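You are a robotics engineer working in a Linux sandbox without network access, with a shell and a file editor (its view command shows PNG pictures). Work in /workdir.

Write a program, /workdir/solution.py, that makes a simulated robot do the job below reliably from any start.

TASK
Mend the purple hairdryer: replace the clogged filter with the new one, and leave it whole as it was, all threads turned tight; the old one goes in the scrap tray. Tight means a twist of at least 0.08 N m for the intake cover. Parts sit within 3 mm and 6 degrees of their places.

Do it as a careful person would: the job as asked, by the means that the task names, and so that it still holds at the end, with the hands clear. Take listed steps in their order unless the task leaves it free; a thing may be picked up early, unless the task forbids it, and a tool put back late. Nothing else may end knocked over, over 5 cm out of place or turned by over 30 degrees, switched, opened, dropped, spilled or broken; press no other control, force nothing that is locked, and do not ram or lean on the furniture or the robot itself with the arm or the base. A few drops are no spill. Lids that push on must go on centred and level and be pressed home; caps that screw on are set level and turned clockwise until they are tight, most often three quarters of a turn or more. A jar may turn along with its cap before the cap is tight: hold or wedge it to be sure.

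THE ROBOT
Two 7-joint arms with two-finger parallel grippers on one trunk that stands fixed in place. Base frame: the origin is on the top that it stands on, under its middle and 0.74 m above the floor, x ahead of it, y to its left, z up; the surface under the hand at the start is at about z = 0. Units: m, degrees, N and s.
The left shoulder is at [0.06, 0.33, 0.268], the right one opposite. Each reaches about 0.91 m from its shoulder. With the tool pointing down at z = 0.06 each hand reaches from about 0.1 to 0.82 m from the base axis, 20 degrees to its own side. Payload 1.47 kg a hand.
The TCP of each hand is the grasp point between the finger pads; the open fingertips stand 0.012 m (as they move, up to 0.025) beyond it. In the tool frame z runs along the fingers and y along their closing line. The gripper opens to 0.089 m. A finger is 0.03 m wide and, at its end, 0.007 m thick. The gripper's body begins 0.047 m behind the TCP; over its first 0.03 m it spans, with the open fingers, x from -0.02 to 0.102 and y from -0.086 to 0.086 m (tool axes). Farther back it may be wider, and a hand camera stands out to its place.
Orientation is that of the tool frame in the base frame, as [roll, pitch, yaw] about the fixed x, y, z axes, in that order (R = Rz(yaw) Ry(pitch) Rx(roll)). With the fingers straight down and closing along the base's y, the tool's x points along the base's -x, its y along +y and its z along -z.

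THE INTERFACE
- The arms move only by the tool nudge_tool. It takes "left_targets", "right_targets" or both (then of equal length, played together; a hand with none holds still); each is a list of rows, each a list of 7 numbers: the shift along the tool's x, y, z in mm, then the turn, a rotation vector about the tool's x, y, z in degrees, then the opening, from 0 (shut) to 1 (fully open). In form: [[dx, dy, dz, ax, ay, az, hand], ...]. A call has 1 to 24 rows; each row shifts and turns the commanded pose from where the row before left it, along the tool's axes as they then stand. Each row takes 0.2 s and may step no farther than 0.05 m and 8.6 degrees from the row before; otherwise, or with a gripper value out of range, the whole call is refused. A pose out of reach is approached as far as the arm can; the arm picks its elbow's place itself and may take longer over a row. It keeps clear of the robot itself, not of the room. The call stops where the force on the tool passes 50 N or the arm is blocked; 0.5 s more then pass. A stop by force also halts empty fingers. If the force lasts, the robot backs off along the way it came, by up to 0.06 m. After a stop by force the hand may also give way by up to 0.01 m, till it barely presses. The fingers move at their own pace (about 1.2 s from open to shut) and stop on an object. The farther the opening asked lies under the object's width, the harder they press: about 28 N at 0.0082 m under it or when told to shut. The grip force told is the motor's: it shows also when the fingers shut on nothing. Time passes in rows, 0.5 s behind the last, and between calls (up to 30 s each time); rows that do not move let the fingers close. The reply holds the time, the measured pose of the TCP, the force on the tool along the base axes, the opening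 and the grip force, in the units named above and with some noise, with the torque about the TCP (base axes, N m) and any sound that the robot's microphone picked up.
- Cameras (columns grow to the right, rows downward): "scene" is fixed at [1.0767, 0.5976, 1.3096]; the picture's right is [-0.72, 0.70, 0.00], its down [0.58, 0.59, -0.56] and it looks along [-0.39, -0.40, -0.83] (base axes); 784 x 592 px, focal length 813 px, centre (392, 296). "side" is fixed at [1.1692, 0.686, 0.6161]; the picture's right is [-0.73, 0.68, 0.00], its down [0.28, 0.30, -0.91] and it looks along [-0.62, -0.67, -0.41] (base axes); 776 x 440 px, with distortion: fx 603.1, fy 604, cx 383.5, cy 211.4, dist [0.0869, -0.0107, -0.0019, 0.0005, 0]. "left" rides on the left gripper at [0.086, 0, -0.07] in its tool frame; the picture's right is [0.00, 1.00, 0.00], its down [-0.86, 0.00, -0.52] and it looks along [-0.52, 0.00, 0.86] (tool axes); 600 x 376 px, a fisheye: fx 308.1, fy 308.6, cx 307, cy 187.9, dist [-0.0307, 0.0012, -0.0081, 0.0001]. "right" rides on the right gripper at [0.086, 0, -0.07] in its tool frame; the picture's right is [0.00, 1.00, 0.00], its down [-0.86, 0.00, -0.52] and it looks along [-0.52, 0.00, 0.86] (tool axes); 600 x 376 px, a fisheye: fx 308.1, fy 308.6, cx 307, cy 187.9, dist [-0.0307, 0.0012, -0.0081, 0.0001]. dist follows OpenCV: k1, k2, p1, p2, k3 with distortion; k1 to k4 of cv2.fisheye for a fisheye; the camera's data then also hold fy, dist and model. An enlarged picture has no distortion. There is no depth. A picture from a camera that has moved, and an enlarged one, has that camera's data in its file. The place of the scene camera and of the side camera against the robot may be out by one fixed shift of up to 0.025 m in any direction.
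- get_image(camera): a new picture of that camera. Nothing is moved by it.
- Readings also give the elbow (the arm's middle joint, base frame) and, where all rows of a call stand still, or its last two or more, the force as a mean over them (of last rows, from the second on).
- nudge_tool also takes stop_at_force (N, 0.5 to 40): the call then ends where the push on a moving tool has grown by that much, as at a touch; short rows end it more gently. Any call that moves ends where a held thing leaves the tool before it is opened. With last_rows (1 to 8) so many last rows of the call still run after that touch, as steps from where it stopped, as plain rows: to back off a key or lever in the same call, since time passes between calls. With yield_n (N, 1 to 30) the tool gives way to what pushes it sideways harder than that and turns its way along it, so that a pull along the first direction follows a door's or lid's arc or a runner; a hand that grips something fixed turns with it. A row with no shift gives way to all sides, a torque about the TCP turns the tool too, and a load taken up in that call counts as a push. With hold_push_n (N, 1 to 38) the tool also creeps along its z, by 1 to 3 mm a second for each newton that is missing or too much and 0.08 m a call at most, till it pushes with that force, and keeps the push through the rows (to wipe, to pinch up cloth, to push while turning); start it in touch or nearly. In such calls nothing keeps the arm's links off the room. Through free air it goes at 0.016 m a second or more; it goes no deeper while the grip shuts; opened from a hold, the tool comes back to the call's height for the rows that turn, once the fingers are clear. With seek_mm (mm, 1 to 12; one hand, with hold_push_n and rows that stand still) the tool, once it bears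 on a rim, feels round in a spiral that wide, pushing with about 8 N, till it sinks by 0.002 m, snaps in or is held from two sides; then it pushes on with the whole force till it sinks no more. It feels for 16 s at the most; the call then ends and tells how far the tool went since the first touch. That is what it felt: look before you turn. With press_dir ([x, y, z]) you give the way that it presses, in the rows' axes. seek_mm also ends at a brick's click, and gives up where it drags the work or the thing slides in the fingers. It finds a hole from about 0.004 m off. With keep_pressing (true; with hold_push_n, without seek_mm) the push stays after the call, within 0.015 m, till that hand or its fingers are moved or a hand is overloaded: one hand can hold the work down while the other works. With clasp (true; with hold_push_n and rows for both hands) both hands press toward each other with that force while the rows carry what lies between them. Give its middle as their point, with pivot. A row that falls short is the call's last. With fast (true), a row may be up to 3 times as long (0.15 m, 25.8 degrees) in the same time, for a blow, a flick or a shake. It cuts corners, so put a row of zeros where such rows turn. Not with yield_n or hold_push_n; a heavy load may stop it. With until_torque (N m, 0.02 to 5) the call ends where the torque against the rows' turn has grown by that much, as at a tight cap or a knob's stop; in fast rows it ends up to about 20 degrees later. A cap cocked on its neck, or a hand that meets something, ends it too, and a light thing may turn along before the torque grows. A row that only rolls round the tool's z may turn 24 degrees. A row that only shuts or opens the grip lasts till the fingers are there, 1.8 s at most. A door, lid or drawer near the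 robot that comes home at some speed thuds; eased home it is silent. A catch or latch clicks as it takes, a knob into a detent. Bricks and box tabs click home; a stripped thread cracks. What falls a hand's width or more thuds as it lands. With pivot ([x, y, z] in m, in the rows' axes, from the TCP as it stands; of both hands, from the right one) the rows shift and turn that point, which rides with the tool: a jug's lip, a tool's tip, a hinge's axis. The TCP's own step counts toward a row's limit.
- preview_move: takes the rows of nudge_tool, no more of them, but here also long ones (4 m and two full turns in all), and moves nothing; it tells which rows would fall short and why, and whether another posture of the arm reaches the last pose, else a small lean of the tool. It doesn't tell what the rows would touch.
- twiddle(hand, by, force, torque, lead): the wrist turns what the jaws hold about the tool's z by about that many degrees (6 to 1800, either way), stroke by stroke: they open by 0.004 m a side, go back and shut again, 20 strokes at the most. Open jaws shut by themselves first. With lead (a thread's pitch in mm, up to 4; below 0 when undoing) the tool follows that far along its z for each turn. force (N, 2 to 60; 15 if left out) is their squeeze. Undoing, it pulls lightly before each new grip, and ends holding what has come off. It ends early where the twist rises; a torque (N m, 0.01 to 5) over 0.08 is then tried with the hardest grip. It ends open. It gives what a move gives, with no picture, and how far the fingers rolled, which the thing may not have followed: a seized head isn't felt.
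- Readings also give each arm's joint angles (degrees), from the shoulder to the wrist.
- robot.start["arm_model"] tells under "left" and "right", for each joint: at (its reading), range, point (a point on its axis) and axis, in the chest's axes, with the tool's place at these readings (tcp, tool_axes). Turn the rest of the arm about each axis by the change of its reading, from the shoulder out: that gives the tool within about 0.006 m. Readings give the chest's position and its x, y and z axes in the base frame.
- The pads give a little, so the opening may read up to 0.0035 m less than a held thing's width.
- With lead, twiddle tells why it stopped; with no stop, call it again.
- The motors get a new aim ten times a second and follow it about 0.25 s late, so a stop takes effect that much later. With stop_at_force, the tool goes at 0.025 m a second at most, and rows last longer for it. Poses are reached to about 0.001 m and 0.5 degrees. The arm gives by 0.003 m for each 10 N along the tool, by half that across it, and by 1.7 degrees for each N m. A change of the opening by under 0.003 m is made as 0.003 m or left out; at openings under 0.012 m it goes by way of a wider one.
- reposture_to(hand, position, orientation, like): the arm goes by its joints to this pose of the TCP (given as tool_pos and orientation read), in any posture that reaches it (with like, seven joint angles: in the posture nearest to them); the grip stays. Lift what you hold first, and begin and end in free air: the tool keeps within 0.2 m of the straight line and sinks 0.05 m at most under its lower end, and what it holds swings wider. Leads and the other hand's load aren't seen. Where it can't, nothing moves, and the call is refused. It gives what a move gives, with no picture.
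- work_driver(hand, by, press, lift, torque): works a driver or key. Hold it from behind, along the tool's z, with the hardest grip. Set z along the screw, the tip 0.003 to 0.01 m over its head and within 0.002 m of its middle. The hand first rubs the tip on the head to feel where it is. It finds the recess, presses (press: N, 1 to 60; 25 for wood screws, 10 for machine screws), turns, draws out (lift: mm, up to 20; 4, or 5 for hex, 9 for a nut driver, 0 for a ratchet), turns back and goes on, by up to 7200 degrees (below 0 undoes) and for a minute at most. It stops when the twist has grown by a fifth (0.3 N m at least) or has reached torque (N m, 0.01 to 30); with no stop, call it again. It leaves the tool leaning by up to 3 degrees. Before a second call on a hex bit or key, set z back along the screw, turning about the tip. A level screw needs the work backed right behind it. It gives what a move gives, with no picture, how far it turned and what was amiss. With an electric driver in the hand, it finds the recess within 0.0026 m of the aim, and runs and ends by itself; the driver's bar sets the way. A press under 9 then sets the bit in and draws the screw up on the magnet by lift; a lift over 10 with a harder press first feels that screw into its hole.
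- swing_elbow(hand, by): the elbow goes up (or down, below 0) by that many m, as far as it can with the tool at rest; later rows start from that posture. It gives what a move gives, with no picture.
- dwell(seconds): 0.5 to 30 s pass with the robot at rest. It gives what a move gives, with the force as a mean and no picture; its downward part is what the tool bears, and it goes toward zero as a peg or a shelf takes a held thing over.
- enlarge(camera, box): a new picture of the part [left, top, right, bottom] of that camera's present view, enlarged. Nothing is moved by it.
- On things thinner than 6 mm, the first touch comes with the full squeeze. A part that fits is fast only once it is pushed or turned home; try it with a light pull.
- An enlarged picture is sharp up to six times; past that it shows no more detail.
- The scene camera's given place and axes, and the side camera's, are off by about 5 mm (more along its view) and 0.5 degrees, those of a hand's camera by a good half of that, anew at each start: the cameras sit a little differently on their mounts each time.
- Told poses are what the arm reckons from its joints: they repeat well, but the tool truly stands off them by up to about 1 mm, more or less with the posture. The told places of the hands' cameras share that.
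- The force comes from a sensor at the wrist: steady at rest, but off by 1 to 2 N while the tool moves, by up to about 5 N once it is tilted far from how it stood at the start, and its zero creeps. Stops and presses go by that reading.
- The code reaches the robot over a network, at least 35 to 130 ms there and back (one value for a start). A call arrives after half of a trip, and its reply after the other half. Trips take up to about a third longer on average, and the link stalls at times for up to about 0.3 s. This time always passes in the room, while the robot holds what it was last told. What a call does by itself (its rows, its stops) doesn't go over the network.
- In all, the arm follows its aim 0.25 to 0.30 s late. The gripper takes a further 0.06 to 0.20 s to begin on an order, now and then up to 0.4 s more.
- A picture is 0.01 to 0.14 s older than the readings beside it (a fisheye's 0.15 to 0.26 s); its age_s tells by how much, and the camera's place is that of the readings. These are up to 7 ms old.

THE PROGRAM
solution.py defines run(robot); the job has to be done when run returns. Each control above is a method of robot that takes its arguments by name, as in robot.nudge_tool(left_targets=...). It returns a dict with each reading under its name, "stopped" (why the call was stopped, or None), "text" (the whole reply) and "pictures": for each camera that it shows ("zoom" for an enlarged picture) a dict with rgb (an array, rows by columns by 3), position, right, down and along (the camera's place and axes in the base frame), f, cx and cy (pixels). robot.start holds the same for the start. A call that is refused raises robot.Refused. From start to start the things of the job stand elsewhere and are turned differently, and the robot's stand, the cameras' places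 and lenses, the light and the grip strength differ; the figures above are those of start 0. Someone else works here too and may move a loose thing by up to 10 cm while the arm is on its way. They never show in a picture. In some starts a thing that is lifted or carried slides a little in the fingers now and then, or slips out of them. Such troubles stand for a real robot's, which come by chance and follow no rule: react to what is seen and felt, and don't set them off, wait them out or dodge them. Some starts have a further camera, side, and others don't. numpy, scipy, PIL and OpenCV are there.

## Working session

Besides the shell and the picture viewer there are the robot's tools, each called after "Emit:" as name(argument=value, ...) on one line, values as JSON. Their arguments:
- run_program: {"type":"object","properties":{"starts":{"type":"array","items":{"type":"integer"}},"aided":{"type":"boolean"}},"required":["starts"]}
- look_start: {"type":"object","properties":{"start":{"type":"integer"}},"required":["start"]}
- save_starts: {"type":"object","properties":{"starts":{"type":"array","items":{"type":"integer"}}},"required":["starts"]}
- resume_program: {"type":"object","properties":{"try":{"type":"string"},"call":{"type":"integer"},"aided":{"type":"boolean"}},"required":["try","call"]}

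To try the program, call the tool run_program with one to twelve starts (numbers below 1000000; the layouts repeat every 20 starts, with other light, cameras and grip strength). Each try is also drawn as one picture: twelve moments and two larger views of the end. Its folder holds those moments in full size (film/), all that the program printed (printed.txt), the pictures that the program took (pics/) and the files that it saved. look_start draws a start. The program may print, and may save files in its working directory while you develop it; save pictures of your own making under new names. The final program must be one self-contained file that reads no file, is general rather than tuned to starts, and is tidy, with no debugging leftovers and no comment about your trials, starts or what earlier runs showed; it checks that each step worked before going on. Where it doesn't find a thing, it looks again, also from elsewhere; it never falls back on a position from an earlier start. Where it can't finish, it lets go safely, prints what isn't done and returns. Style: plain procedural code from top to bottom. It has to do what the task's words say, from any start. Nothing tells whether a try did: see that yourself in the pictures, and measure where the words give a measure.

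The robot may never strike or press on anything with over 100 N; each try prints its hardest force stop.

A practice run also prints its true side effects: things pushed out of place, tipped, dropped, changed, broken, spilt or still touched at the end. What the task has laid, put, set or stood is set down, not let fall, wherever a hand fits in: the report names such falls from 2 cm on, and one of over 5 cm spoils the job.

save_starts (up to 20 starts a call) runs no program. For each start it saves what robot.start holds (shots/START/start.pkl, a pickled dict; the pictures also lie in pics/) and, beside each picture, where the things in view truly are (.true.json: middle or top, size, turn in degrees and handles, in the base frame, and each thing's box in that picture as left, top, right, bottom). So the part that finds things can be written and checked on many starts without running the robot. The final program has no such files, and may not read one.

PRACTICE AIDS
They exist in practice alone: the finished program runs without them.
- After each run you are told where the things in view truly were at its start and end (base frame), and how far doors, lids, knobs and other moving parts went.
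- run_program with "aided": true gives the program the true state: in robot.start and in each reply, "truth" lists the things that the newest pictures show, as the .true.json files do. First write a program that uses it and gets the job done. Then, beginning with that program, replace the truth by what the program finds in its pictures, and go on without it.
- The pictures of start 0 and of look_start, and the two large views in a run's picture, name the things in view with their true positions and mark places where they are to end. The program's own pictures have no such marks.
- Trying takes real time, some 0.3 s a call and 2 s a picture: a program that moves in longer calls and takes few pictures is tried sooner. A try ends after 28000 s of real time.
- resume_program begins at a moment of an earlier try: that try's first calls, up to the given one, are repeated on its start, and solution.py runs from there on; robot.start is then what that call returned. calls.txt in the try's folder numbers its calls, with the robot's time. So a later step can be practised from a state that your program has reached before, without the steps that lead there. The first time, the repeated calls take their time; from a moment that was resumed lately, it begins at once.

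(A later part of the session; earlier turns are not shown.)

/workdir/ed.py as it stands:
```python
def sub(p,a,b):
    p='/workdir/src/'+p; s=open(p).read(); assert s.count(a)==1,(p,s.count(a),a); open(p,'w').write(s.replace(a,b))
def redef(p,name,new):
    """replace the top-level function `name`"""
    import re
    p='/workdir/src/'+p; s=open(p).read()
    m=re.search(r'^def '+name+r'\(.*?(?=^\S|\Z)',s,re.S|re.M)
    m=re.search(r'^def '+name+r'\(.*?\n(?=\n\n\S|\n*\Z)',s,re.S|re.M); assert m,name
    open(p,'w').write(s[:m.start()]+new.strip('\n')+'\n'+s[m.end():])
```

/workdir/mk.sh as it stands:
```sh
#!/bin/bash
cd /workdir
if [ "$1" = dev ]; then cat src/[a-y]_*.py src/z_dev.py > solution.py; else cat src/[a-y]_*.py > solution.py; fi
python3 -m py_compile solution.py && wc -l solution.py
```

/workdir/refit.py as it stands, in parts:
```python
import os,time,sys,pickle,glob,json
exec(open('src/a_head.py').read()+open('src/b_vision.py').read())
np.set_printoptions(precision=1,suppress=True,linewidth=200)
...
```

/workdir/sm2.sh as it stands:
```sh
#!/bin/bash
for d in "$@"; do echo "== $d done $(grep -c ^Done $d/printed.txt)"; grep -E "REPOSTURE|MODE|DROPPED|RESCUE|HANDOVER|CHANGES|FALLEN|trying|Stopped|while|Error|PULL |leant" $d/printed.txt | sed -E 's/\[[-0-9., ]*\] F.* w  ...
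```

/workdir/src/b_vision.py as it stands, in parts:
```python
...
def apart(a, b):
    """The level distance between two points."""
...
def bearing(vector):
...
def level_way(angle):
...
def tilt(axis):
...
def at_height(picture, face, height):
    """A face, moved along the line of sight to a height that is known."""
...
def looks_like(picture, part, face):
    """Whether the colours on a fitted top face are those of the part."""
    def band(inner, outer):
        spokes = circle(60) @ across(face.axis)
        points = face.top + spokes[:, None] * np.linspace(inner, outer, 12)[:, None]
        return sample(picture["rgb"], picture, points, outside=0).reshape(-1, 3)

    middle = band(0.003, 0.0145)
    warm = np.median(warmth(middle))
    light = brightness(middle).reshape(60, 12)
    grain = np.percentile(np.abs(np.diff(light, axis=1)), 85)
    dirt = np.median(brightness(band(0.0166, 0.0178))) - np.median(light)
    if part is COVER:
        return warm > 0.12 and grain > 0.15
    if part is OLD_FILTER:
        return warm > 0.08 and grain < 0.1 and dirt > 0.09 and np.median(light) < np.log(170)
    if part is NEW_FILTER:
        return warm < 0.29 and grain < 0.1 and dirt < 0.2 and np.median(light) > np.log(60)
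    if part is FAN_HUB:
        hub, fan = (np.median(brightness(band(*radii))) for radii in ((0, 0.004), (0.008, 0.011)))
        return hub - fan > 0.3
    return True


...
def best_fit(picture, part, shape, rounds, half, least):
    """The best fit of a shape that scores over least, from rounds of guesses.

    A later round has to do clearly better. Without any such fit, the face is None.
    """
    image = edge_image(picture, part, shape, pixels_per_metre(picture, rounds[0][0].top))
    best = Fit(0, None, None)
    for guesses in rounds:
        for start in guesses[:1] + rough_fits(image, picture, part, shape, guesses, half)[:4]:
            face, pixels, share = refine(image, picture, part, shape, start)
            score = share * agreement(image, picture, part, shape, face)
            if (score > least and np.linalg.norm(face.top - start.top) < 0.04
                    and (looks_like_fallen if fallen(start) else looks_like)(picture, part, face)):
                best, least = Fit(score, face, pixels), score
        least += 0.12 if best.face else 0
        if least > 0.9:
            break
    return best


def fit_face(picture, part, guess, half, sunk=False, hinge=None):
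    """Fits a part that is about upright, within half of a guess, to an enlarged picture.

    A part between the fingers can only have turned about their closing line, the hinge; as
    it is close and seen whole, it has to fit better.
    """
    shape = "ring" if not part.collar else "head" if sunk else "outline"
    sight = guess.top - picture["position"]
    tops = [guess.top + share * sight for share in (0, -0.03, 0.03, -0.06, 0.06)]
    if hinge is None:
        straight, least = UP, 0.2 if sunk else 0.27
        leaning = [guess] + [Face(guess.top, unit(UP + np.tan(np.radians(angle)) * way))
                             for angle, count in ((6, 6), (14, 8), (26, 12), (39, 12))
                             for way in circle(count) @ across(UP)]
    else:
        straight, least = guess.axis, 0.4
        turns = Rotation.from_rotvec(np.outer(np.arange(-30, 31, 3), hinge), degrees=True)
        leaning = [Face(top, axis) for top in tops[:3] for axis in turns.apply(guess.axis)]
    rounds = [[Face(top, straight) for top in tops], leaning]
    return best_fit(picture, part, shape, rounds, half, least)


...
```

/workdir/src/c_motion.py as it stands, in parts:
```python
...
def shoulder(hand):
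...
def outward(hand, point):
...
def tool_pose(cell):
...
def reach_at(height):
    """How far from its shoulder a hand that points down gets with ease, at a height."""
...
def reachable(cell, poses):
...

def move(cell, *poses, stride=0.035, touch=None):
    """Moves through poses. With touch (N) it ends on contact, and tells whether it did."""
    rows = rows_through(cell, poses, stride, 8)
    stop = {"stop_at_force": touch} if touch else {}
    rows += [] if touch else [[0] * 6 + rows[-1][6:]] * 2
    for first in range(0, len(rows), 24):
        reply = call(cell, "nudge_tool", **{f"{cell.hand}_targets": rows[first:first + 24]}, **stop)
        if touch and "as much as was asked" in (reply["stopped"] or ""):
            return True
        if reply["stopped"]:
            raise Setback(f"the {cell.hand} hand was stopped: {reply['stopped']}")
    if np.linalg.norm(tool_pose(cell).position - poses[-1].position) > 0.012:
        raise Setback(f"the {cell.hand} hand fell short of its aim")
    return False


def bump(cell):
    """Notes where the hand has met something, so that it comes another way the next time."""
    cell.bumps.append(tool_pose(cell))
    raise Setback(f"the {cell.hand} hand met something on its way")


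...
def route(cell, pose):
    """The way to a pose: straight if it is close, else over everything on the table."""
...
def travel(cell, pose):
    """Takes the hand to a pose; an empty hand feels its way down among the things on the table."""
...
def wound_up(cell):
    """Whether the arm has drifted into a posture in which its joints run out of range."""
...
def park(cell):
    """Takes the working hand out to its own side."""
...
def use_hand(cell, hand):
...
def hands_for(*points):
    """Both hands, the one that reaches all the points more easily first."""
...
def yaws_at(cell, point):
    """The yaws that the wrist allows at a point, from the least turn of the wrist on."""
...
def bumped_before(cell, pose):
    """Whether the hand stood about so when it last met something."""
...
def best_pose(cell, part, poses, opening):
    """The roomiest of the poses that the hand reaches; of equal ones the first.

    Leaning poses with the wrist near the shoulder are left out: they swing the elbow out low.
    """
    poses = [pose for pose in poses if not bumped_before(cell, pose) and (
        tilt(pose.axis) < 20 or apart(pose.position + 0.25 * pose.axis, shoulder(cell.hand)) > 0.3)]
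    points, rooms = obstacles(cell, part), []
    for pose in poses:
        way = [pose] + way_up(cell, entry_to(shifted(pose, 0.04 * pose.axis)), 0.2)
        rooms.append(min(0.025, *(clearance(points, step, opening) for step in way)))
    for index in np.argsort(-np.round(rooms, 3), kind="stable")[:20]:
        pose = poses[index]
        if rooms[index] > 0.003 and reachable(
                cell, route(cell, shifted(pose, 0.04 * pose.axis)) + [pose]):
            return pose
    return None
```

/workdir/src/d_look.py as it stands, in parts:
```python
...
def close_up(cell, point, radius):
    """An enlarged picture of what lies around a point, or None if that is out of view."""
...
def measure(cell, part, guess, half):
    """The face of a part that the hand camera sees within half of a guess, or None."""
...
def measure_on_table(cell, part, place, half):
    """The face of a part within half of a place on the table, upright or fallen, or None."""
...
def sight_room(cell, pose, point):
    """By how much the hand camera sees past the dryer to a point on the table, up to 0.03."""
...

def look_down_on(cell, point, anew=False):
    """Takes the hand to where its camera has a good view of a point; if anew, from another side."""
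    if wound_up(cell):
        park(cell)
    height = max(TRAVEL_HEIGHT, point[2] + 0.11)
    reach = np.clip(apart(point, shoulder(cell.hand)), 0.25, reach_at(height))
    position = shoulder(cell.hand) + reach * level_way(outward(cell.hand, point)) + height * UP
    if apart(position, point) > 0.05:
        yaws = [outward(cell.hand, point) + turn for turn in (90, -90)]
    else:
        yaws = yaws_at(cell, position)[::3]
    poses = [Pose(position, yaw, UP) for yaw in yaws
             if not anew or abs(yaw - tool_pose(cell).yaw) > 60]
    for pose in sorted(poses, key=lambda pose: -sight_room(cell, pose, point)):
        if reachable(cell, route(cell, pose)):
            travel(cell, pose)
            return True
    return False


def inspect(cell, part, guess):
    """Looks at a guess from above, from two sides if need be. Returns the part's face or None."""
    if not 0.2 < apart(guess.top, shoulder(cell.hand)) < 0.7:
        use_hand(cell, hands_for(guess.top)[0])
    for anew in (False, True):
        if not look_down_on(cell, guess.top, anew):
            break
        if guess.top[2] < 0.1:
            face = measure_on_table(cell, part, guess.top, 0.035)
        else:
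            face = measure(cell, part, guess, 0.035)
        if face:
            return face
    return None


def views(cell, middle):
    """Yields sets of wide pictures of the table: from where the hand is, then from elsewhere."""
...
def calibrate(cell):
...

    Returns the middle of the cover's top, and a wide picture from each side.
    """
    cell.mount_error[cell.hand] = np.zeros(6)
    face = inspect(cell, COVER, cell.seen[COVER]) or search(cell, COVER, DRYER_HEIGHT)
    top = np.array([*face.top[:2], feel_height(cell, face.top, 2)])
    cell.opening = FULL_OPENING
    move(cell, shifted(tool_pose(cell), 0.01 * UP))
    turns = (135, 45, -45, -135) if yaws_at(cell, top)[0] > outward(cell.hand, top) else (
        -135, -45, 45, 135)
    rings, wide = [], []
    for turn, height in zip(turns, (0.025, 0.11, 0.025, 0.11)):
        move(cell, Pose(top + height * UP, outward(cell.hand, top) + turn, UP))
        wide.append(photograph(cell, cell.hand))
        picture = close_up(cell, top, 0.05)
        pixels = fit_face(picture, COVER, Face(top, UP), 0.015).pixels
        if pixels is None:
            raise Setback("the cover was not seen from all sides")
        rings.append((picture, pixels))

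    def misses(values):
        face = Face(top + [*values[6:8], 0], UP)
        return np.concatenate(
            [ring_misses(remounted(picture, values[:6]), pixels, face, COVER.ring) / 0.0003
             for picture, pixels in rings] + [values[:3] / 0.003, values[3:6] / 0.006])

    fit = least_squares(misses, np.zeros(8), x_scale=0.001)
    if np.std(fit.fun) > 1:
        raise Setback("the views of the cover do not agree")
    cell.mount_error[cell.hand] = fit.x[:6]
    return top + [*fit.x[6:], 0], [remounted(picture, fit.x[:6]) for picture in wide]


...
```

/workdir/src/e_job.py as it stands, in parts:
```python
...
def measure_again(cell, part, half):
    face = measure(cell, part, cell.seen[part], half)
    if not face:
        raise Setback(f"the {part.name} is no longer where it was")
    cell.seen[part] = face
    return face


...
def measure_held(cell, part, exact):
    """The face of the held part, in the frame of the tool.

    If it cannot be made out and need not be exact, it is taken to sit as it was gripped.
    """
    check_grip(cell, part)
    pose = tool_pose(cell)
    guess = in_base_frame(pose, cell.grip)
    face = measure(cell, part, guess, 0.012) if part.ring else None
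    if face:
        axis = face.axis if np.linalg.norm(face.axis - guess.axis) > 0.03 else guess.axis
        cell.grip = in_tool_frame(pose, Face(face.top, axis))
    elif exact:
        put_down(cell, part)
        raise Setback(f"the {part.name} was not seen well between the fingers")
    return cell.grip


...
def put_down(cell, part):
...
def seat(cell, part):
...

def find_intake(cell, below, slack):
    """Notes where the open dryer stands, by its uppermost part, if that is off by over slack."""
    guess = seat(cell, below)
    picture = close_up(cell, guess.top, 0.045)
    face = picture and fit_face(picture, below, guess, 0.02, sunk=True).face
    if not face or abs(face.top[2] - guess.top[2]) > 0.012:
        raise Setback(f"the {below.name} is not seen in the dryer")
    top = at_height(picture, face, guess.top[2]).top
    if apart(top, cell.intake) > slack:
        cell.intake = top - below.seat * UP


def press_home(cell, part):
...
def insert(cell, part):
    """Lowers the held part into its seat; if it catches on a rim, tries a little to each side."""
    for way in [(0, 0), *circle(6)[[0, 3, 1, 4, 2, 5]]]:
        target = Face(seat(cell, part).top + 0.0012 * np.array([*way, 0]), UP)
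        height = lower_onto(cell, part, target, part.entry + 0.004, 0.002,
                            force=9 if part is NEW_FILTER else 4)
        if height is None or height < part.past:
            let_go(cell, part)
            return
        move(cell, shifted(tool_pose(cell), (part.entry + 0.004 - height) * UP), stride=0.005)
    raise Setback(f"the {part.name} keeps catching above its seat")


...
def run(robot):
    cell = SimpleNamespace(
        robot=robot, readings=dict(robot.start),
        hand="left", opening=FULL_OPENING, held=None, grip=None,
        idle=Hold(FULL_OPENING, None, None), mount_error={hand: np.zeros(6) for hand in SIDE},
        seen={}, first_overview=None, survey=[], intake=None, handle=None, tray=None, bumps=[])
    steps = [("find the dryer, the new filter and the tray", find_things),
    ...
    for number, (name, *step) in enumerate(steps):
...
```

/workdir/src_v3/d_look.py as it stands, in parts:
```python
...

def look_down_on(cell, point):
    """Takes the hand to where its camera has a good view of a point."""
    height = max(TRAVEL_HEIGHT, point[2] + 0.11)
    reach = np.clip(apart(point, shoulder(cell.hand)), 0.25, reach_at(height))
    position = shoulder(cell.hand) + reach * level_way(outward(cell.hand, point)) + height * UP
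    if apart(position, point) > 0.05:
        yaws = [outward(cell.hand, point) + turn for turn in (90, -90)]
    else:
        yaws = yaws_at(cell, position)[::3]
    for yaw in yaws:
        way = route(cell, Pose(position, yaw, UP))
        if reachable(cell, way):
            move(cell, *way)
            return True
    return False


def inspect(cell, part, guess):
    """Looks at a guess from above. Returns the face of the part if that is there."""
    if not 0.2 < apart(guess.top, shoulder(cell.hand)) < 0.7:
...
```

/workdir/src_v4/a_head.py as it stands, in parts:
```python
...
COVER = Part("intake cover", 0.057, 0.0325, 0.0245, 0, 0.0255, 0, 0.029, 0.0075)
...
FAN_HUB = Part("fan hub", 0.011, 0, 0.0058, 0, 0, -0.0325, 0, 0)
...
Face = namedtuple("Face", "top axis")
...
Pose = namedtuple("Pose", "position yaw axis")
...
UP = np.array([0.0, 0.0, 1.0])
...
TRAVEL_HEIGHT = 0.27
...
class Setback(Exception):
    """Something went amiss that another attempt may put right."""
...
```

View /workdir/m.png

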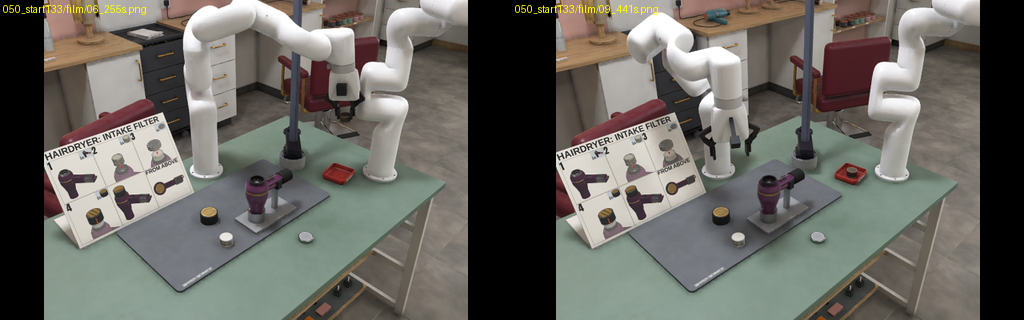

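```bash
cd /workdir && cat > p1.py <<'E'
from ed import *
import re
redef('c_motion.py','way_up','''
def roomy(cell, point, height, slack=0.0):
    """A point, raised to a height, but kept within reach and out in front of the trunk."""
    base, way = shoulder(cell.hand), level_way(outward(cell.hand, point))
    x, y, _ = base + min(apart(point, base), reach_at(height) + slack) * way
    return np.array([max(x, min(0.17, x + 0.5 * (height - point[2]))), y, height])


def way_up(cell, pose, height):
    """Poses that lead from a pose up to a height."""
    point = pose.position
    slack = max(apart(point, shoulder(cell.hand)) - reach_at(point[2]), 0)
    return [pose._replace(position=roomy(cell, point, z, slack))
            for z in np.linspace(point[2], max(height, point[2]), 4)[1:]]
''')
sub('c_motion.py','''def move(cell, *poses,''','''def fail(cell, reason, pose=None):
    """Notes a pose in which something went amiss, so that the next attempt takes another."""
    cell.failures.append(pose or tool_pose(cell))
    raise Setback(reason)


def novelty(cell, pose, period):
    """By how much a pose is turned from the like ones that have failed, up to half a period."""
    turns = [pose.yaw - failed.yaw for failed in cell.failures if pose.axis @ failed.axis > 0.993
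             and all(np.abs(pose.position - failed.position) < [0.05, 0.05, 0.15])]
    return min([abs((turn + period / 2) % period - period / 2) for turn in turns] + [period / 2])


def move(cell, *poses,''')
sub('c_motion.py','''        raise Setback(f"the {cell.hand} hand fell short of its aim")''','''        fail(cell, f"the {cell.hand} hand fell short of its aim", poses[-1])''')
s=open('src/c_motion.py').read()
s=re.sub(r'def bump\(cell\):.*?\n\n\n','',s,1,re.S); s=re.sub(r'def bumped_before\(.*?\n\n\n','',s,1,re.S)
s=s.replace('        bump(cell)\n','        fail(cell, f"the {cell.hand} hand met something on its way")\n').replace('not bumped_before(cell, pose) and (','novelty(cell, pose, 180) > 27 and (')
open('src/c_motion.py','w').write(s)
s=open('src/e_job.py').read()
s=s.replace('        bump(cell)\n','        fail(cell, "the fingers met something above the table")\n').replace('bumps','failures')
open('src/e_job.py','w').write(s)
redef('d_look.py','look_down_on','''
def look_down_on(cell, point):
    """Takes the hand to where its camera has a good view of a point, from a side not yet tried."""
    if wound_up(cell):
        park(cell)
    base, way = shoulder(cell.hand), level_way(outward(cell.hand, point))
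    position = roomy(cell, base + max(apart(point, base), 0.25) * way,
                     max(TRAVEL_HEIGHT, point[2] + 0.11))
    yaws = yaws_at(cell, position)
    if apart(position, point) > 0.05:
        yaws = [yaw for yaw in yaws if abs(level_way(yaw) @ level_way(bearing(point - position))) < 0.3]
    poses = [Pose(position, yaw, UP) for yaw in yaws[::2]]
    for pose in sorted(poses, key=lambda pose: -sight_room(cell, pose, point)
                       - 0.0005 * min(novelty(cell, pose, 360), 70)):
        if reachable(cell, route(cell, pose)):
            travel(cell, pose)
            return True
    return False
''')
redef('d_look.py','inspect','''
def inspect(cell, part, guess):
    """Looks at a guess from above, from two sides if need be. Returns the part's face or None."""
    if not 0.2 < apart(guess.top, shoulder(cell.hand)) < 0.7:
        use_hand(cell, hands_for(guess.top)[0])
    for _ in range(2):
        if not look_down_on(cell, guess.top):
            break
        if guess.top[2] < 0.1:
            face = measure_on_table(cell, part, guess.top, 0.035)
        else:
            face = measure(cell, part, guess, 0.035)
        if face:
            return face
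        cell.failures.append(tool_pose(cell))
    return None
''')
sub('d_look.py','''    turns = (135, 45, -45, -135) if yaws_at(cell, top)[0] > outward(cell.hand, top) else (
        -135, -45, 45, 135)
''','''    way = 1 if yaws_at(cell, top)[0] > outward(cell.hand, top) else -1
    turns = way * np.array([135, 45, -45, -135]) * 0.85 ** (len(cell.failures) % 3)
''')
sub('d_look.py','''        pixels = fit_face(picture, COVER, Face(top, UP), 0.015).pixels
        if pixels is None:
            raise Setback("the cover was not seen from all sides")
        rings.append((picture, pixels))
''','''        fit = fit_face(picture, COVER, Face(top, UP), 0.015)
        if fit.score > 0.5 and tilt(fit.face.axis) < 8:
            rings.append((picture, fit.pixels))
    if len(rings) < 3:
        fail(cell, "the cover was not seen from enough sides")
''')
sub('d_look.py','''        raise Setback("the views of the cover do not agree")''','''        fail(cell, "the views of the cover do not agree")''')
sub('e_job.py','''        raise Setback(f"the {part.name} is no longer where it was")''','''        fail(cell, f"the {part.name} is no longer seen where it was")''')
sub('e_job.py','''        put_down(cell, part)
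        raise Setback(f"the {part.name} was not seen well between the fingers")''','''        fail(cell, f"the {part.name} was not seen well between the fingers")''')
redef('e_job.py','find_intake','''
def find_intake(cell, below, slack):
    """Notes where the open dryer stands, by its uppermost part, if that is off by over slack."""
    guess = seat(cell, below)
    picture = close_up(cell, guess.top, 0.045)
    face = picture and fit_face(picture, below, guess, 0.02, sunk=True).face
    if not face or abs(face.top[2] - guess.top[2]) > 0.012 or tilt(face.axis) > 10:
        fail(cell, f"the {below.name} is not seen in the dryer")
    top = at_height(picture, face, guess.top[2]).top
    if apart(top, cell.intake) > slack:
        cell.intake = top - below.seat * UP
''')
sub('e_job.py','''    raise Setback(f"the {part.name} keeps catching above its seat")''','''    fail(cell, f"the {part.name} keeps catching above its seat")''')
sub('b_vision.py','''        straight, least = UP, 0.2 if sunk else 0.27
''','''        straight, least = UP, 0.6 if part is FAN_HUB else 0.2 if sunk else 0.27
''')
sub('b_vision.py','''    rounds = [[Face(top, straight) for top in tops], leaning]
''','''    rounds = [[Face(top, straight) for top in tops]] + ([] if part is FAN_HUB else [leaning])
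''')
sub('b_vision.py','return hub - fan > 0.3','return hub - fan > 0.12')
E
python3 p1.py && sed -i 's/bumps=\[\]/failures=[]/' e0.py && grep -n "bump" src/*.py; python3 refit.py hub runs/050_start135 runs/050_start134 | cut -c1-90; python3 refit.py hub runs/029_* runs/048_* runs/049_* runs/050_start13[1236789] runs/050_start14* | awk '{print $(NF-1)}' | sort | uniq -c | tr '\n' ';'; grep -h "intake cover \[" runs/050_start*/printed.txt | awk '$1<60' | sed -E 's/.* q ([0-9.]+).*/\1/' | sort | uniq -c | head -8
```

```text
050 218 fan hub sunk d=0.22 [ 448.1 -136.2  122.4] tilt 72.6 n 70 q 0.66  0.2s
050 221 fan hub sunk d=0.23 [ 448.6 -133.5  130.2] tilt 74.9 n 58 q 0.60  0.2s
050 225 fan hub sunk d=0.22 None  0.2s
050 228 fan hub sunk d=0.23 [ 448.2 -135.2  125.4] tilt 74.4 n 72 q 0.72  0.2s
050 268 fan hub sunk d=0.22 [ 449.1 -135.4  127.5] tilt 76.0 n 62 q 0.62  0.2s
050 271 fan hub sunk d=0.23 [ 449.  -133.4  132.1] tilt 75.8 n 61 q 0.61  0.2s
050 274 fan hub sunk d=0.23 None  0.2s
050 277 fan hub sunk d=0.23 [ 449.  -124.6  154. ] tilt 74.5 n 78 q 0.78  0.3s
050 364 fan hub sunk d=0.23 [ 434.9 -136.   152.9] tilt 0.9 n 90 q 0.91  0.2s
050 367 fan hub sunk d=0.22 [ 435.2 -136.3  152.8] tilt 0.4 n 90 q 0.94  0.2s
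050 370 fan hub sunk d=0.22 [ 435.3 -136.   153.3] tilt 0.6 n 90 q 0.93  0.2s
050 373 fan hub sunk d=0.23 [ 434.6 -136.1  152.6] tilt 0.7 n 90 q 0.93  0.1s
050 412 fan hub sunk d=0.23 [ 434.9 -135.7  152.8] tilt 0.8 n 90 q 0.93  0.2s
050 415 fan hub sunk d=0.23 [ 435.2 -135.8  153.3] tilt 0.3 n 90 q 0.92  0.2s
050 418 fan hub sunk d=0.22 [ 435.1 -135.9  153.2] tilt 0.7 n 90 q 0.94  0.2s
050 421 fan hub sunk d=0.23 [ 435.1 -136.2  152.9] tilt 0.7 n 90 q 0.93  0.2s
050 221 fan hub sunk d=0.23 None  0.2s
050 224 fan hub sunk d=0.23 None  0.2s
050 227 fan hub sunk d=0.23 None  0.2s
050 295 fan hub sunk d=0.23 [ 434.9 -133.8  152.4] tilt 0.7 n 90 q 0.97  0.2s
050 325 fan hub sunk d=0.23 [ 435.8 -133.6  152.1] tilt 1.0 n 90 q 0.99  0.2s
      1 0.93;      1 0.96;     13 0.98;     20 0.99;      2 None;    131 1.00/workdir/p1.py:34: DeprecationWarning: 'count' is passed as positional argument
  s=re.sub(r'def bump\(cell\):.*?\n\n\n','',s,1,re.S); s=re.sub(r'def bumped_before\(.*?\n\n\n','',s,1,re.S)
```

```bash
cd /workdir && cat > p1.py <<'E'
from ed import *
sub('b_vision.py','''            if (score > least and np.linalg.norm(face.top - start.top) < 0.04
                    and''','''            near = np.linalg.norm(face.top - start.top) < 0.04 and face.axis @ start.axis > 0.85
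            if (score > least and near
                    and''')
E
python3 p1.py && ./mk.sh dev
```

```text
1818 solution.py
```

Emit:
run_program(starts=[133,134,135,143,144,145,146,147,148,149,150,151], aided=true)

```text
start 133: the program ran to its end; ended at 483 s after 326 calls; force stops 0; side effects: none; picture: runs/051_start133/film.png
truly, at the start (base frame, m): new filter middle [0.476, -0.223, 0.021], turned 135.0 degrees; intake cover middle [0.366, -0.134, 0.173], turned 135.0 degrees; scrap top [0.087, 0.168, 0.004], turned 144.0 degrees; purple hairdryer middle [0.322, -0.09, 0.093], turned 135.0 degrees; dryer service board middle [0.321, -0.223, 0.004], turned 135.0 degrees; dryer holder middle [0.335, -0.103, 0.07], turned 135.0 degrees
truly, at the end (base frame, m): new filter middle [0.366, -0.133, 0.169], turned 154.0 degrees; intake cover middle [0.365, -0.133, 0.173], turned -119.0 degrees; clogged filter middle [0.086, 0.17, 0.017], turned 99.0 degrees; scrap top [0.087, 0.169, 0.004], turned 144.0 degrees; dryer leaflet middle [0.29, -0.573, 0.133], turned 135.0 degrees

start 134: the program ran to its end; ended at 507 s after 318 calls; force stops 0; side effects: none; picture: runs/051_start134/film.png
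truly, at the start (base frame, m): new filter middle [0.547, -0.223, 0.021], turned 135.0 degrees; intake cover middle [0.436, -0.133, 0.173], turned 135.0 degrees; scrap top [0.126, 0.108, 0.004], turned 123.0 degrees; purple hairdryer middle [0.393, -0.09, 0.093], turned 135.0 degrees; dryer holder middle [0.405, -0.102, 0.07], turned 135.0 degrees; dryer service board middle [0.391, -0.223, 0.004], turned 135.0 degrees
truly, at the end (base frame, m): new filter middle [0.438, -0.133, 0.169], turned -165.0 degrees; intake cover middle [0.437, -0.133, 0.173], turned -162.0 degrees; clogged filter middle [0.126, 0.108, 0.017], turned -171.0 degrees; scrap top [0.126, 0.108, 0.004], turned 123.0 degrees; dryer leaflet middle [0.361, -0.578, 0.133], turned 134.0 degrees

start 135: the program ran to its end; ended at 458 s after 307 calls; force stops 0; side effects: none; picture: runs/051_start135/film.png
truly, at the start (base frame, m): new filter middle [0.547, -0.223, 0.021], turned 135.0 degrees; intake cover middle [0.436, -0.133, 0.173], turned 135.0 degrees; scrap top [0.135, 0.105, 0.004], turned 165.0 degrees; purple hairdryer middle [0.393, -0.09, 0.093], turned 135.0 degrees; dryer leaflet middle [0.36, -0.574, 0.133], turned 135.0 degrees; dryer service board middle [0.391, -0.223, 0.004], turned 135.0 degrees; dryer holder middle [0.405, -0.102, 0.07], turned 135.0 degrees
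truly, at the end (base frame, m): new filter middle [0.437, -0.133, 0.169], turned -165.0 degrees; intake cover middle [0.436, -0.133, 0.173], turned 136.0 degrees; clogged filter middle [0.135, 0.105, 0.017], turned -172.0 degrees; scrap top [0.135, 0.105, 0.004], turned 165.0 degrees; dryer leaflet middle [0.36, -0.574, 0.133], turned 135.0 degrees

start 143: the program ran to its end; ended at 491 s after 315 calls; force stops 0; side effects: none; picture: runs/051_start143/film.png
truly, at the start (base frame, m): new filter middle [0.694, 0.079, 0.021], turned 180.0 degrees; intake cover middle [0.553, 0.064, 0.173], turned 180.0 degrees; scrap top [0.153, 0.135, 0.004], turned -149.0 degrees; purple hairdryer middle [0.491, 0.064, 0.093], turned 180.0 degrees; dryer service board middle [0.584, -0.031, 0.004], turned -180.0 degrees; dryer holder middle [0.509, 0.064, 0.07], turned -180.0 degrees; scrap tray middle [0.153, 0.135, 0.012], turned -149.0 degrees; dryer leaflet middle [0.804, -0.3, 0.133], turned -180.0 degrees
truly, at the end (base frame, m): new filter middle [0.553, 0.064, 0.169], turned 173.0 degrees; lint screen middle [0.553, 0.064, 0.178], turned 50.0 degrees; intake cover middle [0.553, 0.064, 0.173], turned 167.0 degrees; clogged filter middle [0.154, 0.133, 0.017], turned 145.0 degrees; scrap top [0.153, 0.135, 0.004], turned -149.0 degrees

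start 144: the program ran to its end; ended at 469 s after 317 calls; force stops 0; side effects: none; picture: runs/051_start144/film.png
truly, at the start (base frame, m): new filter middle [0.511, -0.187, 0.021], turned 135.0 degrees; intake cover middle [0.401, -0.098, 0.173], turned 135.0 degrees; scrap top [0.087, 0.121, 0.004], turned 118.0 degrees; purple hairdryer middle [0.358, -0.055, 0.093], turned 135.0 degrees; dryer service board middle [0.356, -0.187, 0.004], turned 135.0 degrees; dryer leaflet middle [0.326, -0.537, 0.133], turned 135.0 degrees; dryer holder middle [0.37, -0.067, 0.07], turned 135.0 degrees
truly, at the end (base frame, m): new filter middle [0.402, -0.097, 0.169], turned -148.0 degrees; intake cover middle [0.401, -0.098, 0.173], turned -162.0 degrees; clogged filter middle [0.086, 0.119, 0.017], turned 128.0 degrees; scrap top [0.087, 0.121, 0.004], turned 118.0 degrees; dryer leaflet middle [0.326, -0.537, 0.133], turned 135.0 degrees

start 145: the program ran to its end; ended at 497 s after 298 calls; force stops 0; side effects: none; picture: runs/051_start145/film.png
truly, at the start (base frame, m): new filter middle [0.694, 0.079, 0.021], turned 180.0 degrees; intake cover middle [0.553, 0.064, 0.173], turned 180.0 degrees; scrap top [0.158, 0.095, 0.004], turned 144.0 degrees; purple hairdryer middle [0.492, 0.064, 0.093], turned 180.0 degrees; dryer holder middle [0.509, 0.064, 0.07], turned 180.0 degrees; scrap tray middle [0.158, 0.095, 0.012], turned 144.0 degrees; dryer service board middle [0.584, -0.031, 0.004], turned 180.0 degrees
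truly, at the end (base frame, m): new filter middle [0.554, 0.063, 0.169], turned 173.0 degrees; lint screen middle [0.553, 0.063, 0.178], turned -179.0 degrees; intake cover middle [0.553, 0.064, 0.173], turned 155.0 degrees; clogged filter middle [0.159, 0.096, 0.017], turned 141.0 degrees; scrap top [0.158, 0.095, 0.004], turned 144.0 degrees
truly, parts that move: pink mailer front wall turns from 90 (shut) to 0 (open) degrees: 0 at the start, 0 to 0 on the way, 0 at the end

start 146: the program ran to its end; ended at 474 s after 301 calls; force stops 0; side effects: none; picture: runs/051_start146/film.png
truly, at the start (base frame, m): new filter middle [0.547, -0.223, 0.021], turned 135.0 degrees; intake cover middle [0.436, -0.133, 0.173], turned 135.0 degrees; scrap top [0.099, 0.122, 0.004], turned 162.0 degrees; purple hairdryer middle [0.393, -0.09, 0.093], turned 135.0 degrees; dryer service board middle [0.391, -0.223, 0.004], turned 135.0 degrees; dryer holder middle [0.405, -0.102, 0.07], turned 135.0 degrees; dryer leaflet middle [0.396, -0.609, 0.133], turned 135.0 degrees
truly, at the end (base frame, m): new filter middle [0.437, -0.133, 0.169], turned 75.0 degrees; intake cover middle [0.437, -0.133, 0.173], turned -116.0 degrees; clogged filter middle [0.099, 0.121, 0.017], turned 132.0 degrees; scrap top [0.099, 0.122, 0.004], turned 162.0 degrees; dryer leaflet middle [0.396, -0.609, 0.133], turned 135.0 degrees

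start 147: the program ran to its end; ended at 504 s after 328 calls; force stops 0; side effects: none; picture: runs/051_start147/film.png
truly, at the start (base frame, m): new filter middle [0.511, -0.258, 0.021], turned 135.0 degrees; intake cover middle [0.401, -0.169, 0.173], turned 135.0 degrees; scrap top [0.161, 0.142, 0.004], turned 157.0 degrees; purple hairdryer middle [0.358, -0.125, 0.093], turned 135.0 degrees; dryer service board middle [0.356, -0.258, 0.004], turned 135.0 degrees; dryer holder middle [0.37, -0.138, 0.07], turned 135.0 degrees; dryer leaflet middle [0.32, -0.613, 0.133], turned 135.0 degrees
truly, at the end (base frame, m): new filter middle [0.401, -0.168, 0.169], turned 145.0 degrees; intake cover middle [0.401, -0.169, 0.173], turned 168.0 degrees; clogged filter middle [0.16, 0.141, 0.017], turned -176.0 degrees; scrap top [0.161, 0.142, 0.004], turned 157.0 degrees; dryer leaflet middle [0.32, -0.613, 0.133], turned 135.0 degrees; purple hairdryer middle [0.357, -0.125, 0.093], turned 136.0 degrees

start 148: the program ran to its end; ended at 608 s after 372 calls; force stops 0; side effects: none; picture: runs/051_start148/film.png
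truly, at the start (base frame, m): new filter middle [0.694, 0.079, 0.021], turned 180.0 degrees; intake cover middle [0.553, 0.064, 0.173], turned 180.0 degrees; scrap top [0.158, -0.005, 0.004], turned -153.0 degrees; purple hairdryer middle [0.492, 0.064, 0.093], turned 180.0 degrees; dryer holder middle [0.509, 0.064, 0.07], turned 180.0 degrees
truly, at the end (base frame, m): new filter middle [0.553, 0.064, 0.169], turned 174.0 degrees; lint screen middle [0.553, 0.064, 0.178], turned 45.0 degrees; intake cover middle [0.553, 0.064, 0.173], turned 157.0 degrees; clogged filter middle [0.158, -0.004, 0.017], turned 15.0 degrees; scrap top [0.158, -0.005, 0.004], turned -153.0 degrees

start 149: the program ran to its end; ended at 524 s after 334 calls; force stops 0; side effects: none; picture: runs/051_start149/film.png
truly, at the start (base frame, m): new filter middle [0.476, -0.223, 0.021], turned 135.0 degrees; intake cover middle [0.366, -0.133, 0.173], turned 135.0 degrees; scrap top [0.064, 0.14, 0.004], turned 119.0 degrees; purple hairdryer middle [0.322, -0.09, 0.093], turned 135.0 degrees; dryer service board middle [0.321, -0.223, 0.004], turned 135.0 degrees; dryer leaflet middle [0.287, -0.58, 0.133], turned 135.0 degrees; dryer holder middle [0.335, -0.102, 0.07], turned 135.0 degrees
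truly, at the end (base frame, m): new filter middle [0.366, -0.133, 0.169], turned -147.0 degrees; intake cover middle [0.366, -0.133, 0.173], turned -142.0 degrees; clogged filter middle [0.063, 0.138, 0.017], turned 102.0 degrees; scrap top [0.064, 0.14, 0.004], turned 119.0 degrees; dryer leaflet middle [0.287, -0.58, 0.133], turned 135.0 degrees

start 150: the program ran to its end; ended at 508 s after 327 calls; force stops 0; side effects: none; picture: runs/051_start150/film.png
truly, at the start (base frame, m): new filter middle [0.694, 0.079, 0.021], turned 180.0 degrees; intake cover middle [0.553, 0.064, 0.173], turned 180.0 degrees; scrap top [0.172, 0.136, 0.004], turned -176.0 degrees; purple hairdryer middle [0.492, 0.064, 0.093], turned 180.0 degrees; dryer holder middle [0.509, 0.064, 0.07], turned 180.0 degrees; dryer service board middle [0.584, -0.031, 0.004], turned 180.0 degrees
truly, at the end (base frame, m): new filter middle [0.553, 0.063, 0.169], turned 176.0 degrees; lint screen middle [0.553, 0.063, 0.178], turned 155.0 degrees; intake cover middle [0.553, 0.064, 0.173], turned -172.0 degrees; clogged filter middle [0.174, 0.137, 0.017], turned 149.0 degrees; scrap top [0.172, 0.136, 0.004], turned -176.0 degrees

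start 151: the program ran to its end; ended at 560 s after 356 calls; force stops 0; side effects: none; picture: runs/051_start151/film.png
truly, at the start (base frame, m): new filter middle [0.694, 0.079, 0.021], turned 180.0 degrees; intake cover middle [0.553, 0.064, 0.173], turned 180.0 degrees; scrap top [0.155, -0.004, 0.004], turned -164.0 degrees; purple hairdryer middle [0.491, 0.064, 0.093], turned 180.0 degrees; dryer holder middle [0.509, 0.064, 0.07], turned -180.0 degrees
truly, at the end (base frame, m): new filter middle [0.553, 0.063, 0.169], turned 172.0 degrees; lint screen middle [0.553, 0.063, 0.178], turned 173.0 degrees; intake cover middle [0.553, 0.064, 0.173], turned 118.0 degrees; clogged filter middle [0.155, -0.004, 0.017], turned 135.0 degrees; scrap top [0.155, -0.004, 0.004], turned -164.0 degrees
```

```bash
cd /workdir && cp -r src src_v5; W=150 H=16 ./sm2.sh runs/051_start*; for d in runs/051_start*; do echo $(basename $d) $(grep -c preview $d/printed.txt) previews-short, lowered: $(grep 'lowered' $d/printed.txt | awk '{print $NF}' | tr '\n' ' ') felt: $(grep felt $d/printed.txt | awk '$4!="False"{print $2":"$4}' | tr '\n' ' '); done; grep -h twiddle runs/051_start14[78]/printed.txt | cut -c1-420
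```

```text
== runs/051_start133 done 7
== runs/051_start134 done 7
 1   trying again: the fan hub is not seen in the dryer
== runs/051_start135 done 7
 1   trying again: the fan hub is not seen in the dryer
== runs/051_start143 done 7
== runs/051_start144 done 7
 1   trying again: the fan hub is not seen in the dryer
== runs/051_start145 done 7
== runs/051_start146 done 7
 1   trying again: the fan hub is not seen in the dryer
== runs/051_start147 done 7
== runs/051_start148 done 7
 1     PULL APART 138
== runs/051_start149 done 7
 1   trying again: the fan hub is not seen in the dryer
== runs/051_start150 done 7
== runs/051_start151 done 7
 1   trying again: the lint screen is no longer seen where it was
 1     CHANGES 224 [[704, 68], [212, 4], [556, -68], [644, 220], [496, -20], [560, 436], [260, -96], [0, -404]]
051_start133 21 previews-short, lowered: 3.7 -2.5 1.7 4.7 None 4.5 felt: 2:0.1 15:-6.4 15:-5.0 2:-0.1
051_start134 0 previews-short, lowered: 4.2 6.1 0.3 5.4 -0.2 4.6 felt: 2:0.5 15:-7.1 2:-0.2
051_start135 0 previews-short, lowered: 3.3 6.7 0.2 5.3 None 4.6 felt: 2:0.0 15:-7.0 2:0.2
051_start143 0 previews-short, lowered: 2.9 7.2 -0.8 5.5 7.3 6.9 None 4.2 felt: 2:-0.8 15:-6.8 2:0.2
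051_start144 0 previews-short, lowered: 3.9 5.8 0.6 5.8 -0.3 4.9 felt: 2:0.6 15:-6.7 2:0.2
051_start145 0 previews-short, lowered: 3.7 5.8 -0.8 5.9 None 4.1 felt: 2:0.5 15:-6.8 2:-0.2
051_start146 0 previews-short, lowered: 3.9 4.9 0.1 6.0 None 4.4 felt: 2:0.6 15:-6.9 2:0.0
051_start147 0 previews-short, lowered: 2.9 -1.1 -0.2 5.1 -0.4 10.1 10.4 4.7 felt: 2:0.4 15:-6.6 2:0.2
051_start148 0 previews-short, lowered: 3.2 18.6 2.7 4.3 -0.1 5.6 -0.1 4.8 felt: 2:-0.6 15:-6.9 2:0.2
051_start149 3 previews-short, lowered: 4.1 6.7 0.1 4.7 None 10.7 10.4 4.9 felt: 2:0.9 15:-6.8 2:-0.2
051_start150 0 previews-short, lowered: -5.1 5.5 -1.0 4.4 None 4.6 felt: 2:-0.2 15:-6.7 2:-0.1
051_start151 0 previews-short, lowered: 3.9 -0.8 -0.1 5.3 -0.8 10.6 11.1 4.3 felt: 2:0.4 15:-6.8 2:0.2
    # 80 twiddle right [0.4016, -0.1689, 0.1941] F [0.3, 0.2, -0.1] T [-0.04, 0.03, -0.01] w 0.0566 ['fingers rolled: -650.0', 'strokes: 5', 'stopped: it has come off its thread and is still held']
    # 317 twiddle right [0.401, -0.1694, 0.1852] F [0.3, 0.0, -0.2] T [0.01, 0.04, 0.0] w 0.0711 ['fingers rolled: 488.0', 'strokes: 5', 'stopped: the twist at the wrist rose to the torque asked for']
    # 82 twiddle left [0.5527, 0.0649, 0.1946] F [0.2, -0.2, -0.2] T [0.04, 0.03, 0.0] w 0.0564 ['fingers rolled: -640.0', 'strokes: 5', 'stopped: it has come off its thread and is still held']
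    # 361 twiddle left [0.5526, 0.0638, 0.1846] F [0.5, -0.9, -0.4] T [0.14, 0.07, 0.01] w 0.0713 ['fingers rolled: 538.0', 'strokes: 6', 'stopped: the twist at the wrist rose to the torque asked for']
```

```bash
cd /workdir && for s in 147 149 151; do echo == $s; grep ' cal ' runs/051_start$s/printed.txt | cut -c1-45; grep -v '^$' runs/051_start$s/printed.txt | grep -v preview | grep -E 'fan hub \[' | cut -c1-70;  grep -v '^$' runs/051_start$s/printed.txt | grep -v preview | sed -n '/felt 15/,+1p' | cut -c1-120;  grep -v '^$' runs/051_start$s/printed.txt | grep -v preview | sed -n '/Done: put back/,$p' | sed -n '/grasped/,$p' | grep -v settled | cut -c1-130 | head -15; done
```

```text
== 147
    cal left [ 401.6 -167.7  187.9] [-0.1 -1.
    cal right [ 400.9 -167.6  188.3] [0.2 0.4
    198 306s fan hub [ 401.7 -167.7  153.5] tilt 0.3 n 90 q 0.96 T [35
    felt 15 181.7 -6.6
    218 331s new filter [ 401.7 -166.2  181.7] tilt 0.2 n 191 q 0.53 T [402, -168, 169] tilt 0 err [-0.3  1.8 -0.3] 0.5s
    grasped 268 right 0.0566 [0.1, 0.2, 0.7]
    272 398s lint screen [ 401.6 -166.   183.3] tilt 0.4 n 90 q 0.99 T [402, -167, 178] tilt 0 err [-0.4  1.  -0.7] 0.1s
    273 398s intake cover [ 401.4 -165.   301.4] tilt 0.7 n 90 q 0.99 T [401, -166, 286] tilt 1 err [ 0.4  1.  -0.6] 0.1s
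    276 400s intake cover [ 401.7 -166.7  221.3] tilt 0.6 n 90 q 0.99 T [401, -168, 206] tilt 1 err [ 0.7  1.3 -1.7] 0.1s
    # 279 nudge_tool right [0.4025, -0.1672, 0.1948] F [0.4, 0.1, -0.2] T [-0.07, 0.08, 0.0] w 0.0566 ['TOUCH']
    lowered intake cover [ 401.7 -166.1  188.3] 10.1
    281 409s intake cover [ 402.3 -166.2  221.3] tilt 0.7 n 90 q 1.00 T [402, -167, 206] tilt 1 err [ 0.3  0.8 -1.7] 0.1s
    284 411s intake cover [ 402.3 -166.2  221.3] tilt 0.7 n 90 q 0.99 T [402, -167, 206] tilt 1 err [ 0.3  0.8 -1.7] 0.1s
    # 293 nudge_tool right [0.4038, -0.1669, 0.1952] F [0.4, 0.3, -0.2] T [-0.05, 0.05, -0.01] w 0.0566 ['TOUCH']
    lowered intake cover [ 402.9 -166.1  188.3] 10.4
    295 425s intake cover [ 403.6 -165.8  221. ] tilt 2.4 n 90 q 1.00 T [403, -167, 206] tilt 2 err [ 0.6  1.2 -3. ] 0.1s
    298 426s intake cover [ 399.7 -165.7  222.1] tilt 0.2 n 90 q 1.00 T [400, -167, 207] tilt 0 err [-0.3  1.3 -0.9] 0.1s
    # 301 nudge_tool right [0.4011, -0.1685, 0.1892] F [0.5, -1.4, 0.7] T [-0.06, 0.03, 0.01] w 0.0566 ['TOUCH']
    lowered intake cover [ 400.5 -166.1  188.3] 4.7
    306 438s intake cover [ 400.9 -167.1  192.7] tilt 0.5 n 90 q 1.00 T [401, -168, 177] tilt 0 err [-0.1  0.9 -1.3] 0.1s
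== 149
    cal left [ 365.7 -133.7  187.6] [ 1.7 -0.
    cal right [ 364.1 -133.9  188.5] [-1.3  1
    198 314s fan hub [ 364.8 -134.6  152.9] tilt 1.3 n 90 q 0.99 T [32
    felt 15 181.7 -6.8
    224 348s new filter [ 364.3 -132.8  182.9] tilt 0.4 n 196 q 0.59 T [366, -133, 169] tilt 0 err [-1.7  0.2  0.9] 0.4s
    grasped 273 right 0.0568 [0.0, 0.3, 0.0]
    277 417s lint screen [ 364.8 -133.5  184.1] tilt 0.6 n 90 q 0.99 T [366, -133, 178] tilt 0 err [-1.2 -0.5  0.1] 0.1s
    278 417s intake cover [ 364.7 -134.3  303.1] tilt 0.4 n 90 q 1.00 T [366, -134, 287] tilt 0 err [-1.3 -0.3  0.1] 0.1s
    281 419s intake cover [ 364.3 -133.7  221. ] tilt 0.5 n 90 q 1.00 T [365, -133, 205] tilt 1 err [-0.7 -0.7 -1. ] 0.1s
    # 285 nudge_tool right [0.3659, -0.1324, 0.1948] F [-0.4, 0.1, 0.3] T [-0.06, -0.01, -0.01] w 0.0568 ['TOUCH']
    lowered intake cover [ 364.6 -133.3  188.5] 10.7
    287 429s intake cover [ 365.5 -133.6  221.7] tilt 0.6 n 90 q 1.00 T [366, -133, 206] tilt 1 err [-0.5 -0.6 -0.3] 0.1s
    290 431s intake cover [ 365.4 -133.6  221.6] tilt 0.5 n 90 q 1.00 T [366, -133, 206] tilt 1 err [-0.6 -0.6 -0.4] 0.1s
    # 299 nudge_tool right [0.3657, -0.1319, 0.1947] F [-0.7, 0.7, 0.2] T [-0.15, -0.06, -0.01] w 0.0568 ['TOUCH']
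    lowered intake cover [ 365.8 -133.3  188.5] 10.4
    301 444s intake cover [ 365.2 -133.   221.4] tilt 0.4 n 90 q 1.00 T [366, -133, 206] tilt 0 err [-0.8  0.  -0.6] 0.1s
    304 446s intake cover [ 363.9 -133.6  221.4] tilt 0.5 n 90 q 1.00 T [365, -133, 205] tilt 0 err [-1.1 -0.6 -0.6] 0.1s
    # 306 nudge_tool right [0.3643, -0.1328, 0.189] F [-0.1, 0.3, 0.6] T [-0.07, -0.08, -0.02] w 0.0568 ['TOUCH']
    lowered intake cover [ 363.4 -133.3  188.5] 4.9
    311 458s intake cover [ 363.6 -133.9  193.1] tilt 0.5 n 90 q 1.00 T [365, -134, 177] tilt 0 err [-1.4  0.1 -0.9] 0.1s
== 151
    cal right [552.7  64.9 188.1] [2.6 2.  7.
    cal left [553.3  63.6 188.5] [-1.3 -0.1  
    183 288s fan hub [552.7  64.2 153.1] tilt 0.3 n 90 q 0.99 T [492, 
    felt 15 181.7 -6.8
    204 315s new filter [554.9  63.8 182.4] tilt 0.5 n 172 q 0.47 T [554, 64, 169] tilt 0 err [ 0.9 -0.2  0.4] 0.4s
    grasped 297 left 0.0569 [-0.6, -0.5, 0.7]
    301 447s lint screen [555.3  63.7 183.4] tilt 0.5 n 90 q 0.99 T [555, 64, 178] tilt 0 err [ 0.3 -0.3 -0.6] 0.1s
    302 447s intake cover [555.1  64.3 302.8] tilt 0.1 n 90 q 1.00 T [555, 65, 287] tilt 0 err [ 0.1 -0.7 -1.2] 0.1s
    305 449s intake cover [554.2  63.4 221.5] tilt 0.1 n 90 q 1.00 T [554, 64, 206] tilt 0 err [ 0.2 -0.6 -0.5] 0.1s
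    # 314 nudge_tool left [0.5544, 0.0629, 0.1948] F [-1.1, -0.3, 0.6] T [0.07, -0.05, 0.01] w 0.0569 ['TOUCH']
    lowered intake cover [554.7  63.8 188.5] 10.6
    316 463s intake cover [554.7  63.2 221.9] tilt 0.8 n 90 q 1.00 T [554, 63, 206] tilt 1 err [ 0.7  0.2 -1.1] 0.1s
    319 464s intake cover [555.8  63.7 221.7] tilt 0.8 n 90 q 1.00 T [555, 64, 206] tilt 1 err [ 0.8 -0.3 -1.3] 0.1s
    # 320 nudge_tool left [0.5558, 0.0634, 0.1954] F [-0.8, -0.6, 1.2] T [0.13, -0.05, 0.0] w 0.0569 ['TOUCH']
    lowered intake cover [555.9  63.8 188.5] 11.1
    322 471s intake cover [555.9  63.  221.4] tilt 0.9 n 90 q 1.00 T [555, 63, 206] tilt 1 err [ 0.9 -0.  -1.6] 0.1s
    325 473s intake cover [553.2  64.4 222. ] tilt 0.9 n 90 q 1.00 T [553, 65, 206] tilt 1 err [ 0.2 -0.6 -1. ] 0.1s
    # 329 nudge_tool left [0.553, 0.0639, 0.1888] F [-0.6, -0.4, 0.8] T [0.06, -0.12, 0.01] w 0.0569 ['TOUCH']
    lowered intake cover [553.5  63.8 188.5] 4.3
    334 486s intake cover [553.   63.7 193. ] tilt 0.7 n 90 q 1.00 T [553, 64, 177] tilt 0 err [ 0.  -0.3 -1. ] 0.1s
```

```bash
cd /workdir && ./mk.sh && awk 'length>100{print FILENAME":"FNR": "length": "$0}' src/[a-y]*.py; python3 - <<'E'
import ast,re
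s=open('/workdir/solution.py').read(); t=ast.parse(s)
names=[n.name for n in t.body if isinstance(n,(ast.FunctionDef,ast.ClassDef))]+[x.id for n in t.body if isinstance(n,ast.Assign) for x in n.targets]+[a.asname or a.name for n in t.body if isinstance(n,(ast.Import,ast.ImportFrom)) for a in n.names]
print('unused',[n for n in names if len(re.findall(r'\b'+n+r'\b',s))<2]); print('dups',[n for n in set(names) if names.count(n)>1])
for f in t.body:
    if isinstance(f,ast.FunctionDef):
        used={x.id for x in ast.walk(f) if isinstance(x,ast.Name) and isinstance(x.ctx,ast.Load)}
        st={x.id for x in ast.walk(f) if isinstance(x,ast.Name) and isinstance(x.ctx,ast.Store)}|{a.arg for a in f.args.args}
        if st-used-{'_'}: print(f.name,'unused locals',st-used-{'_'})
        if (st&set(names)): print(f.name,'shadows',st&set(names))
E
```

```text
1737 solution.py
src/d_look.py:38: 101:     outline = project(camera, point + radius * circle(12) @ across(unit(camera["position"] - point)))
src/d_look.py:53: 101:     return [face.top for other, face in cell.seen.items() if other is not part and face.top[2] < 0.1]
src/d_look.py:98: 104:         yaws = [yaw for yaw in yaws if abs(level_way(yaw) @ level_way(bearing(point - position))) < 0.3]
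unused []
dups []
```

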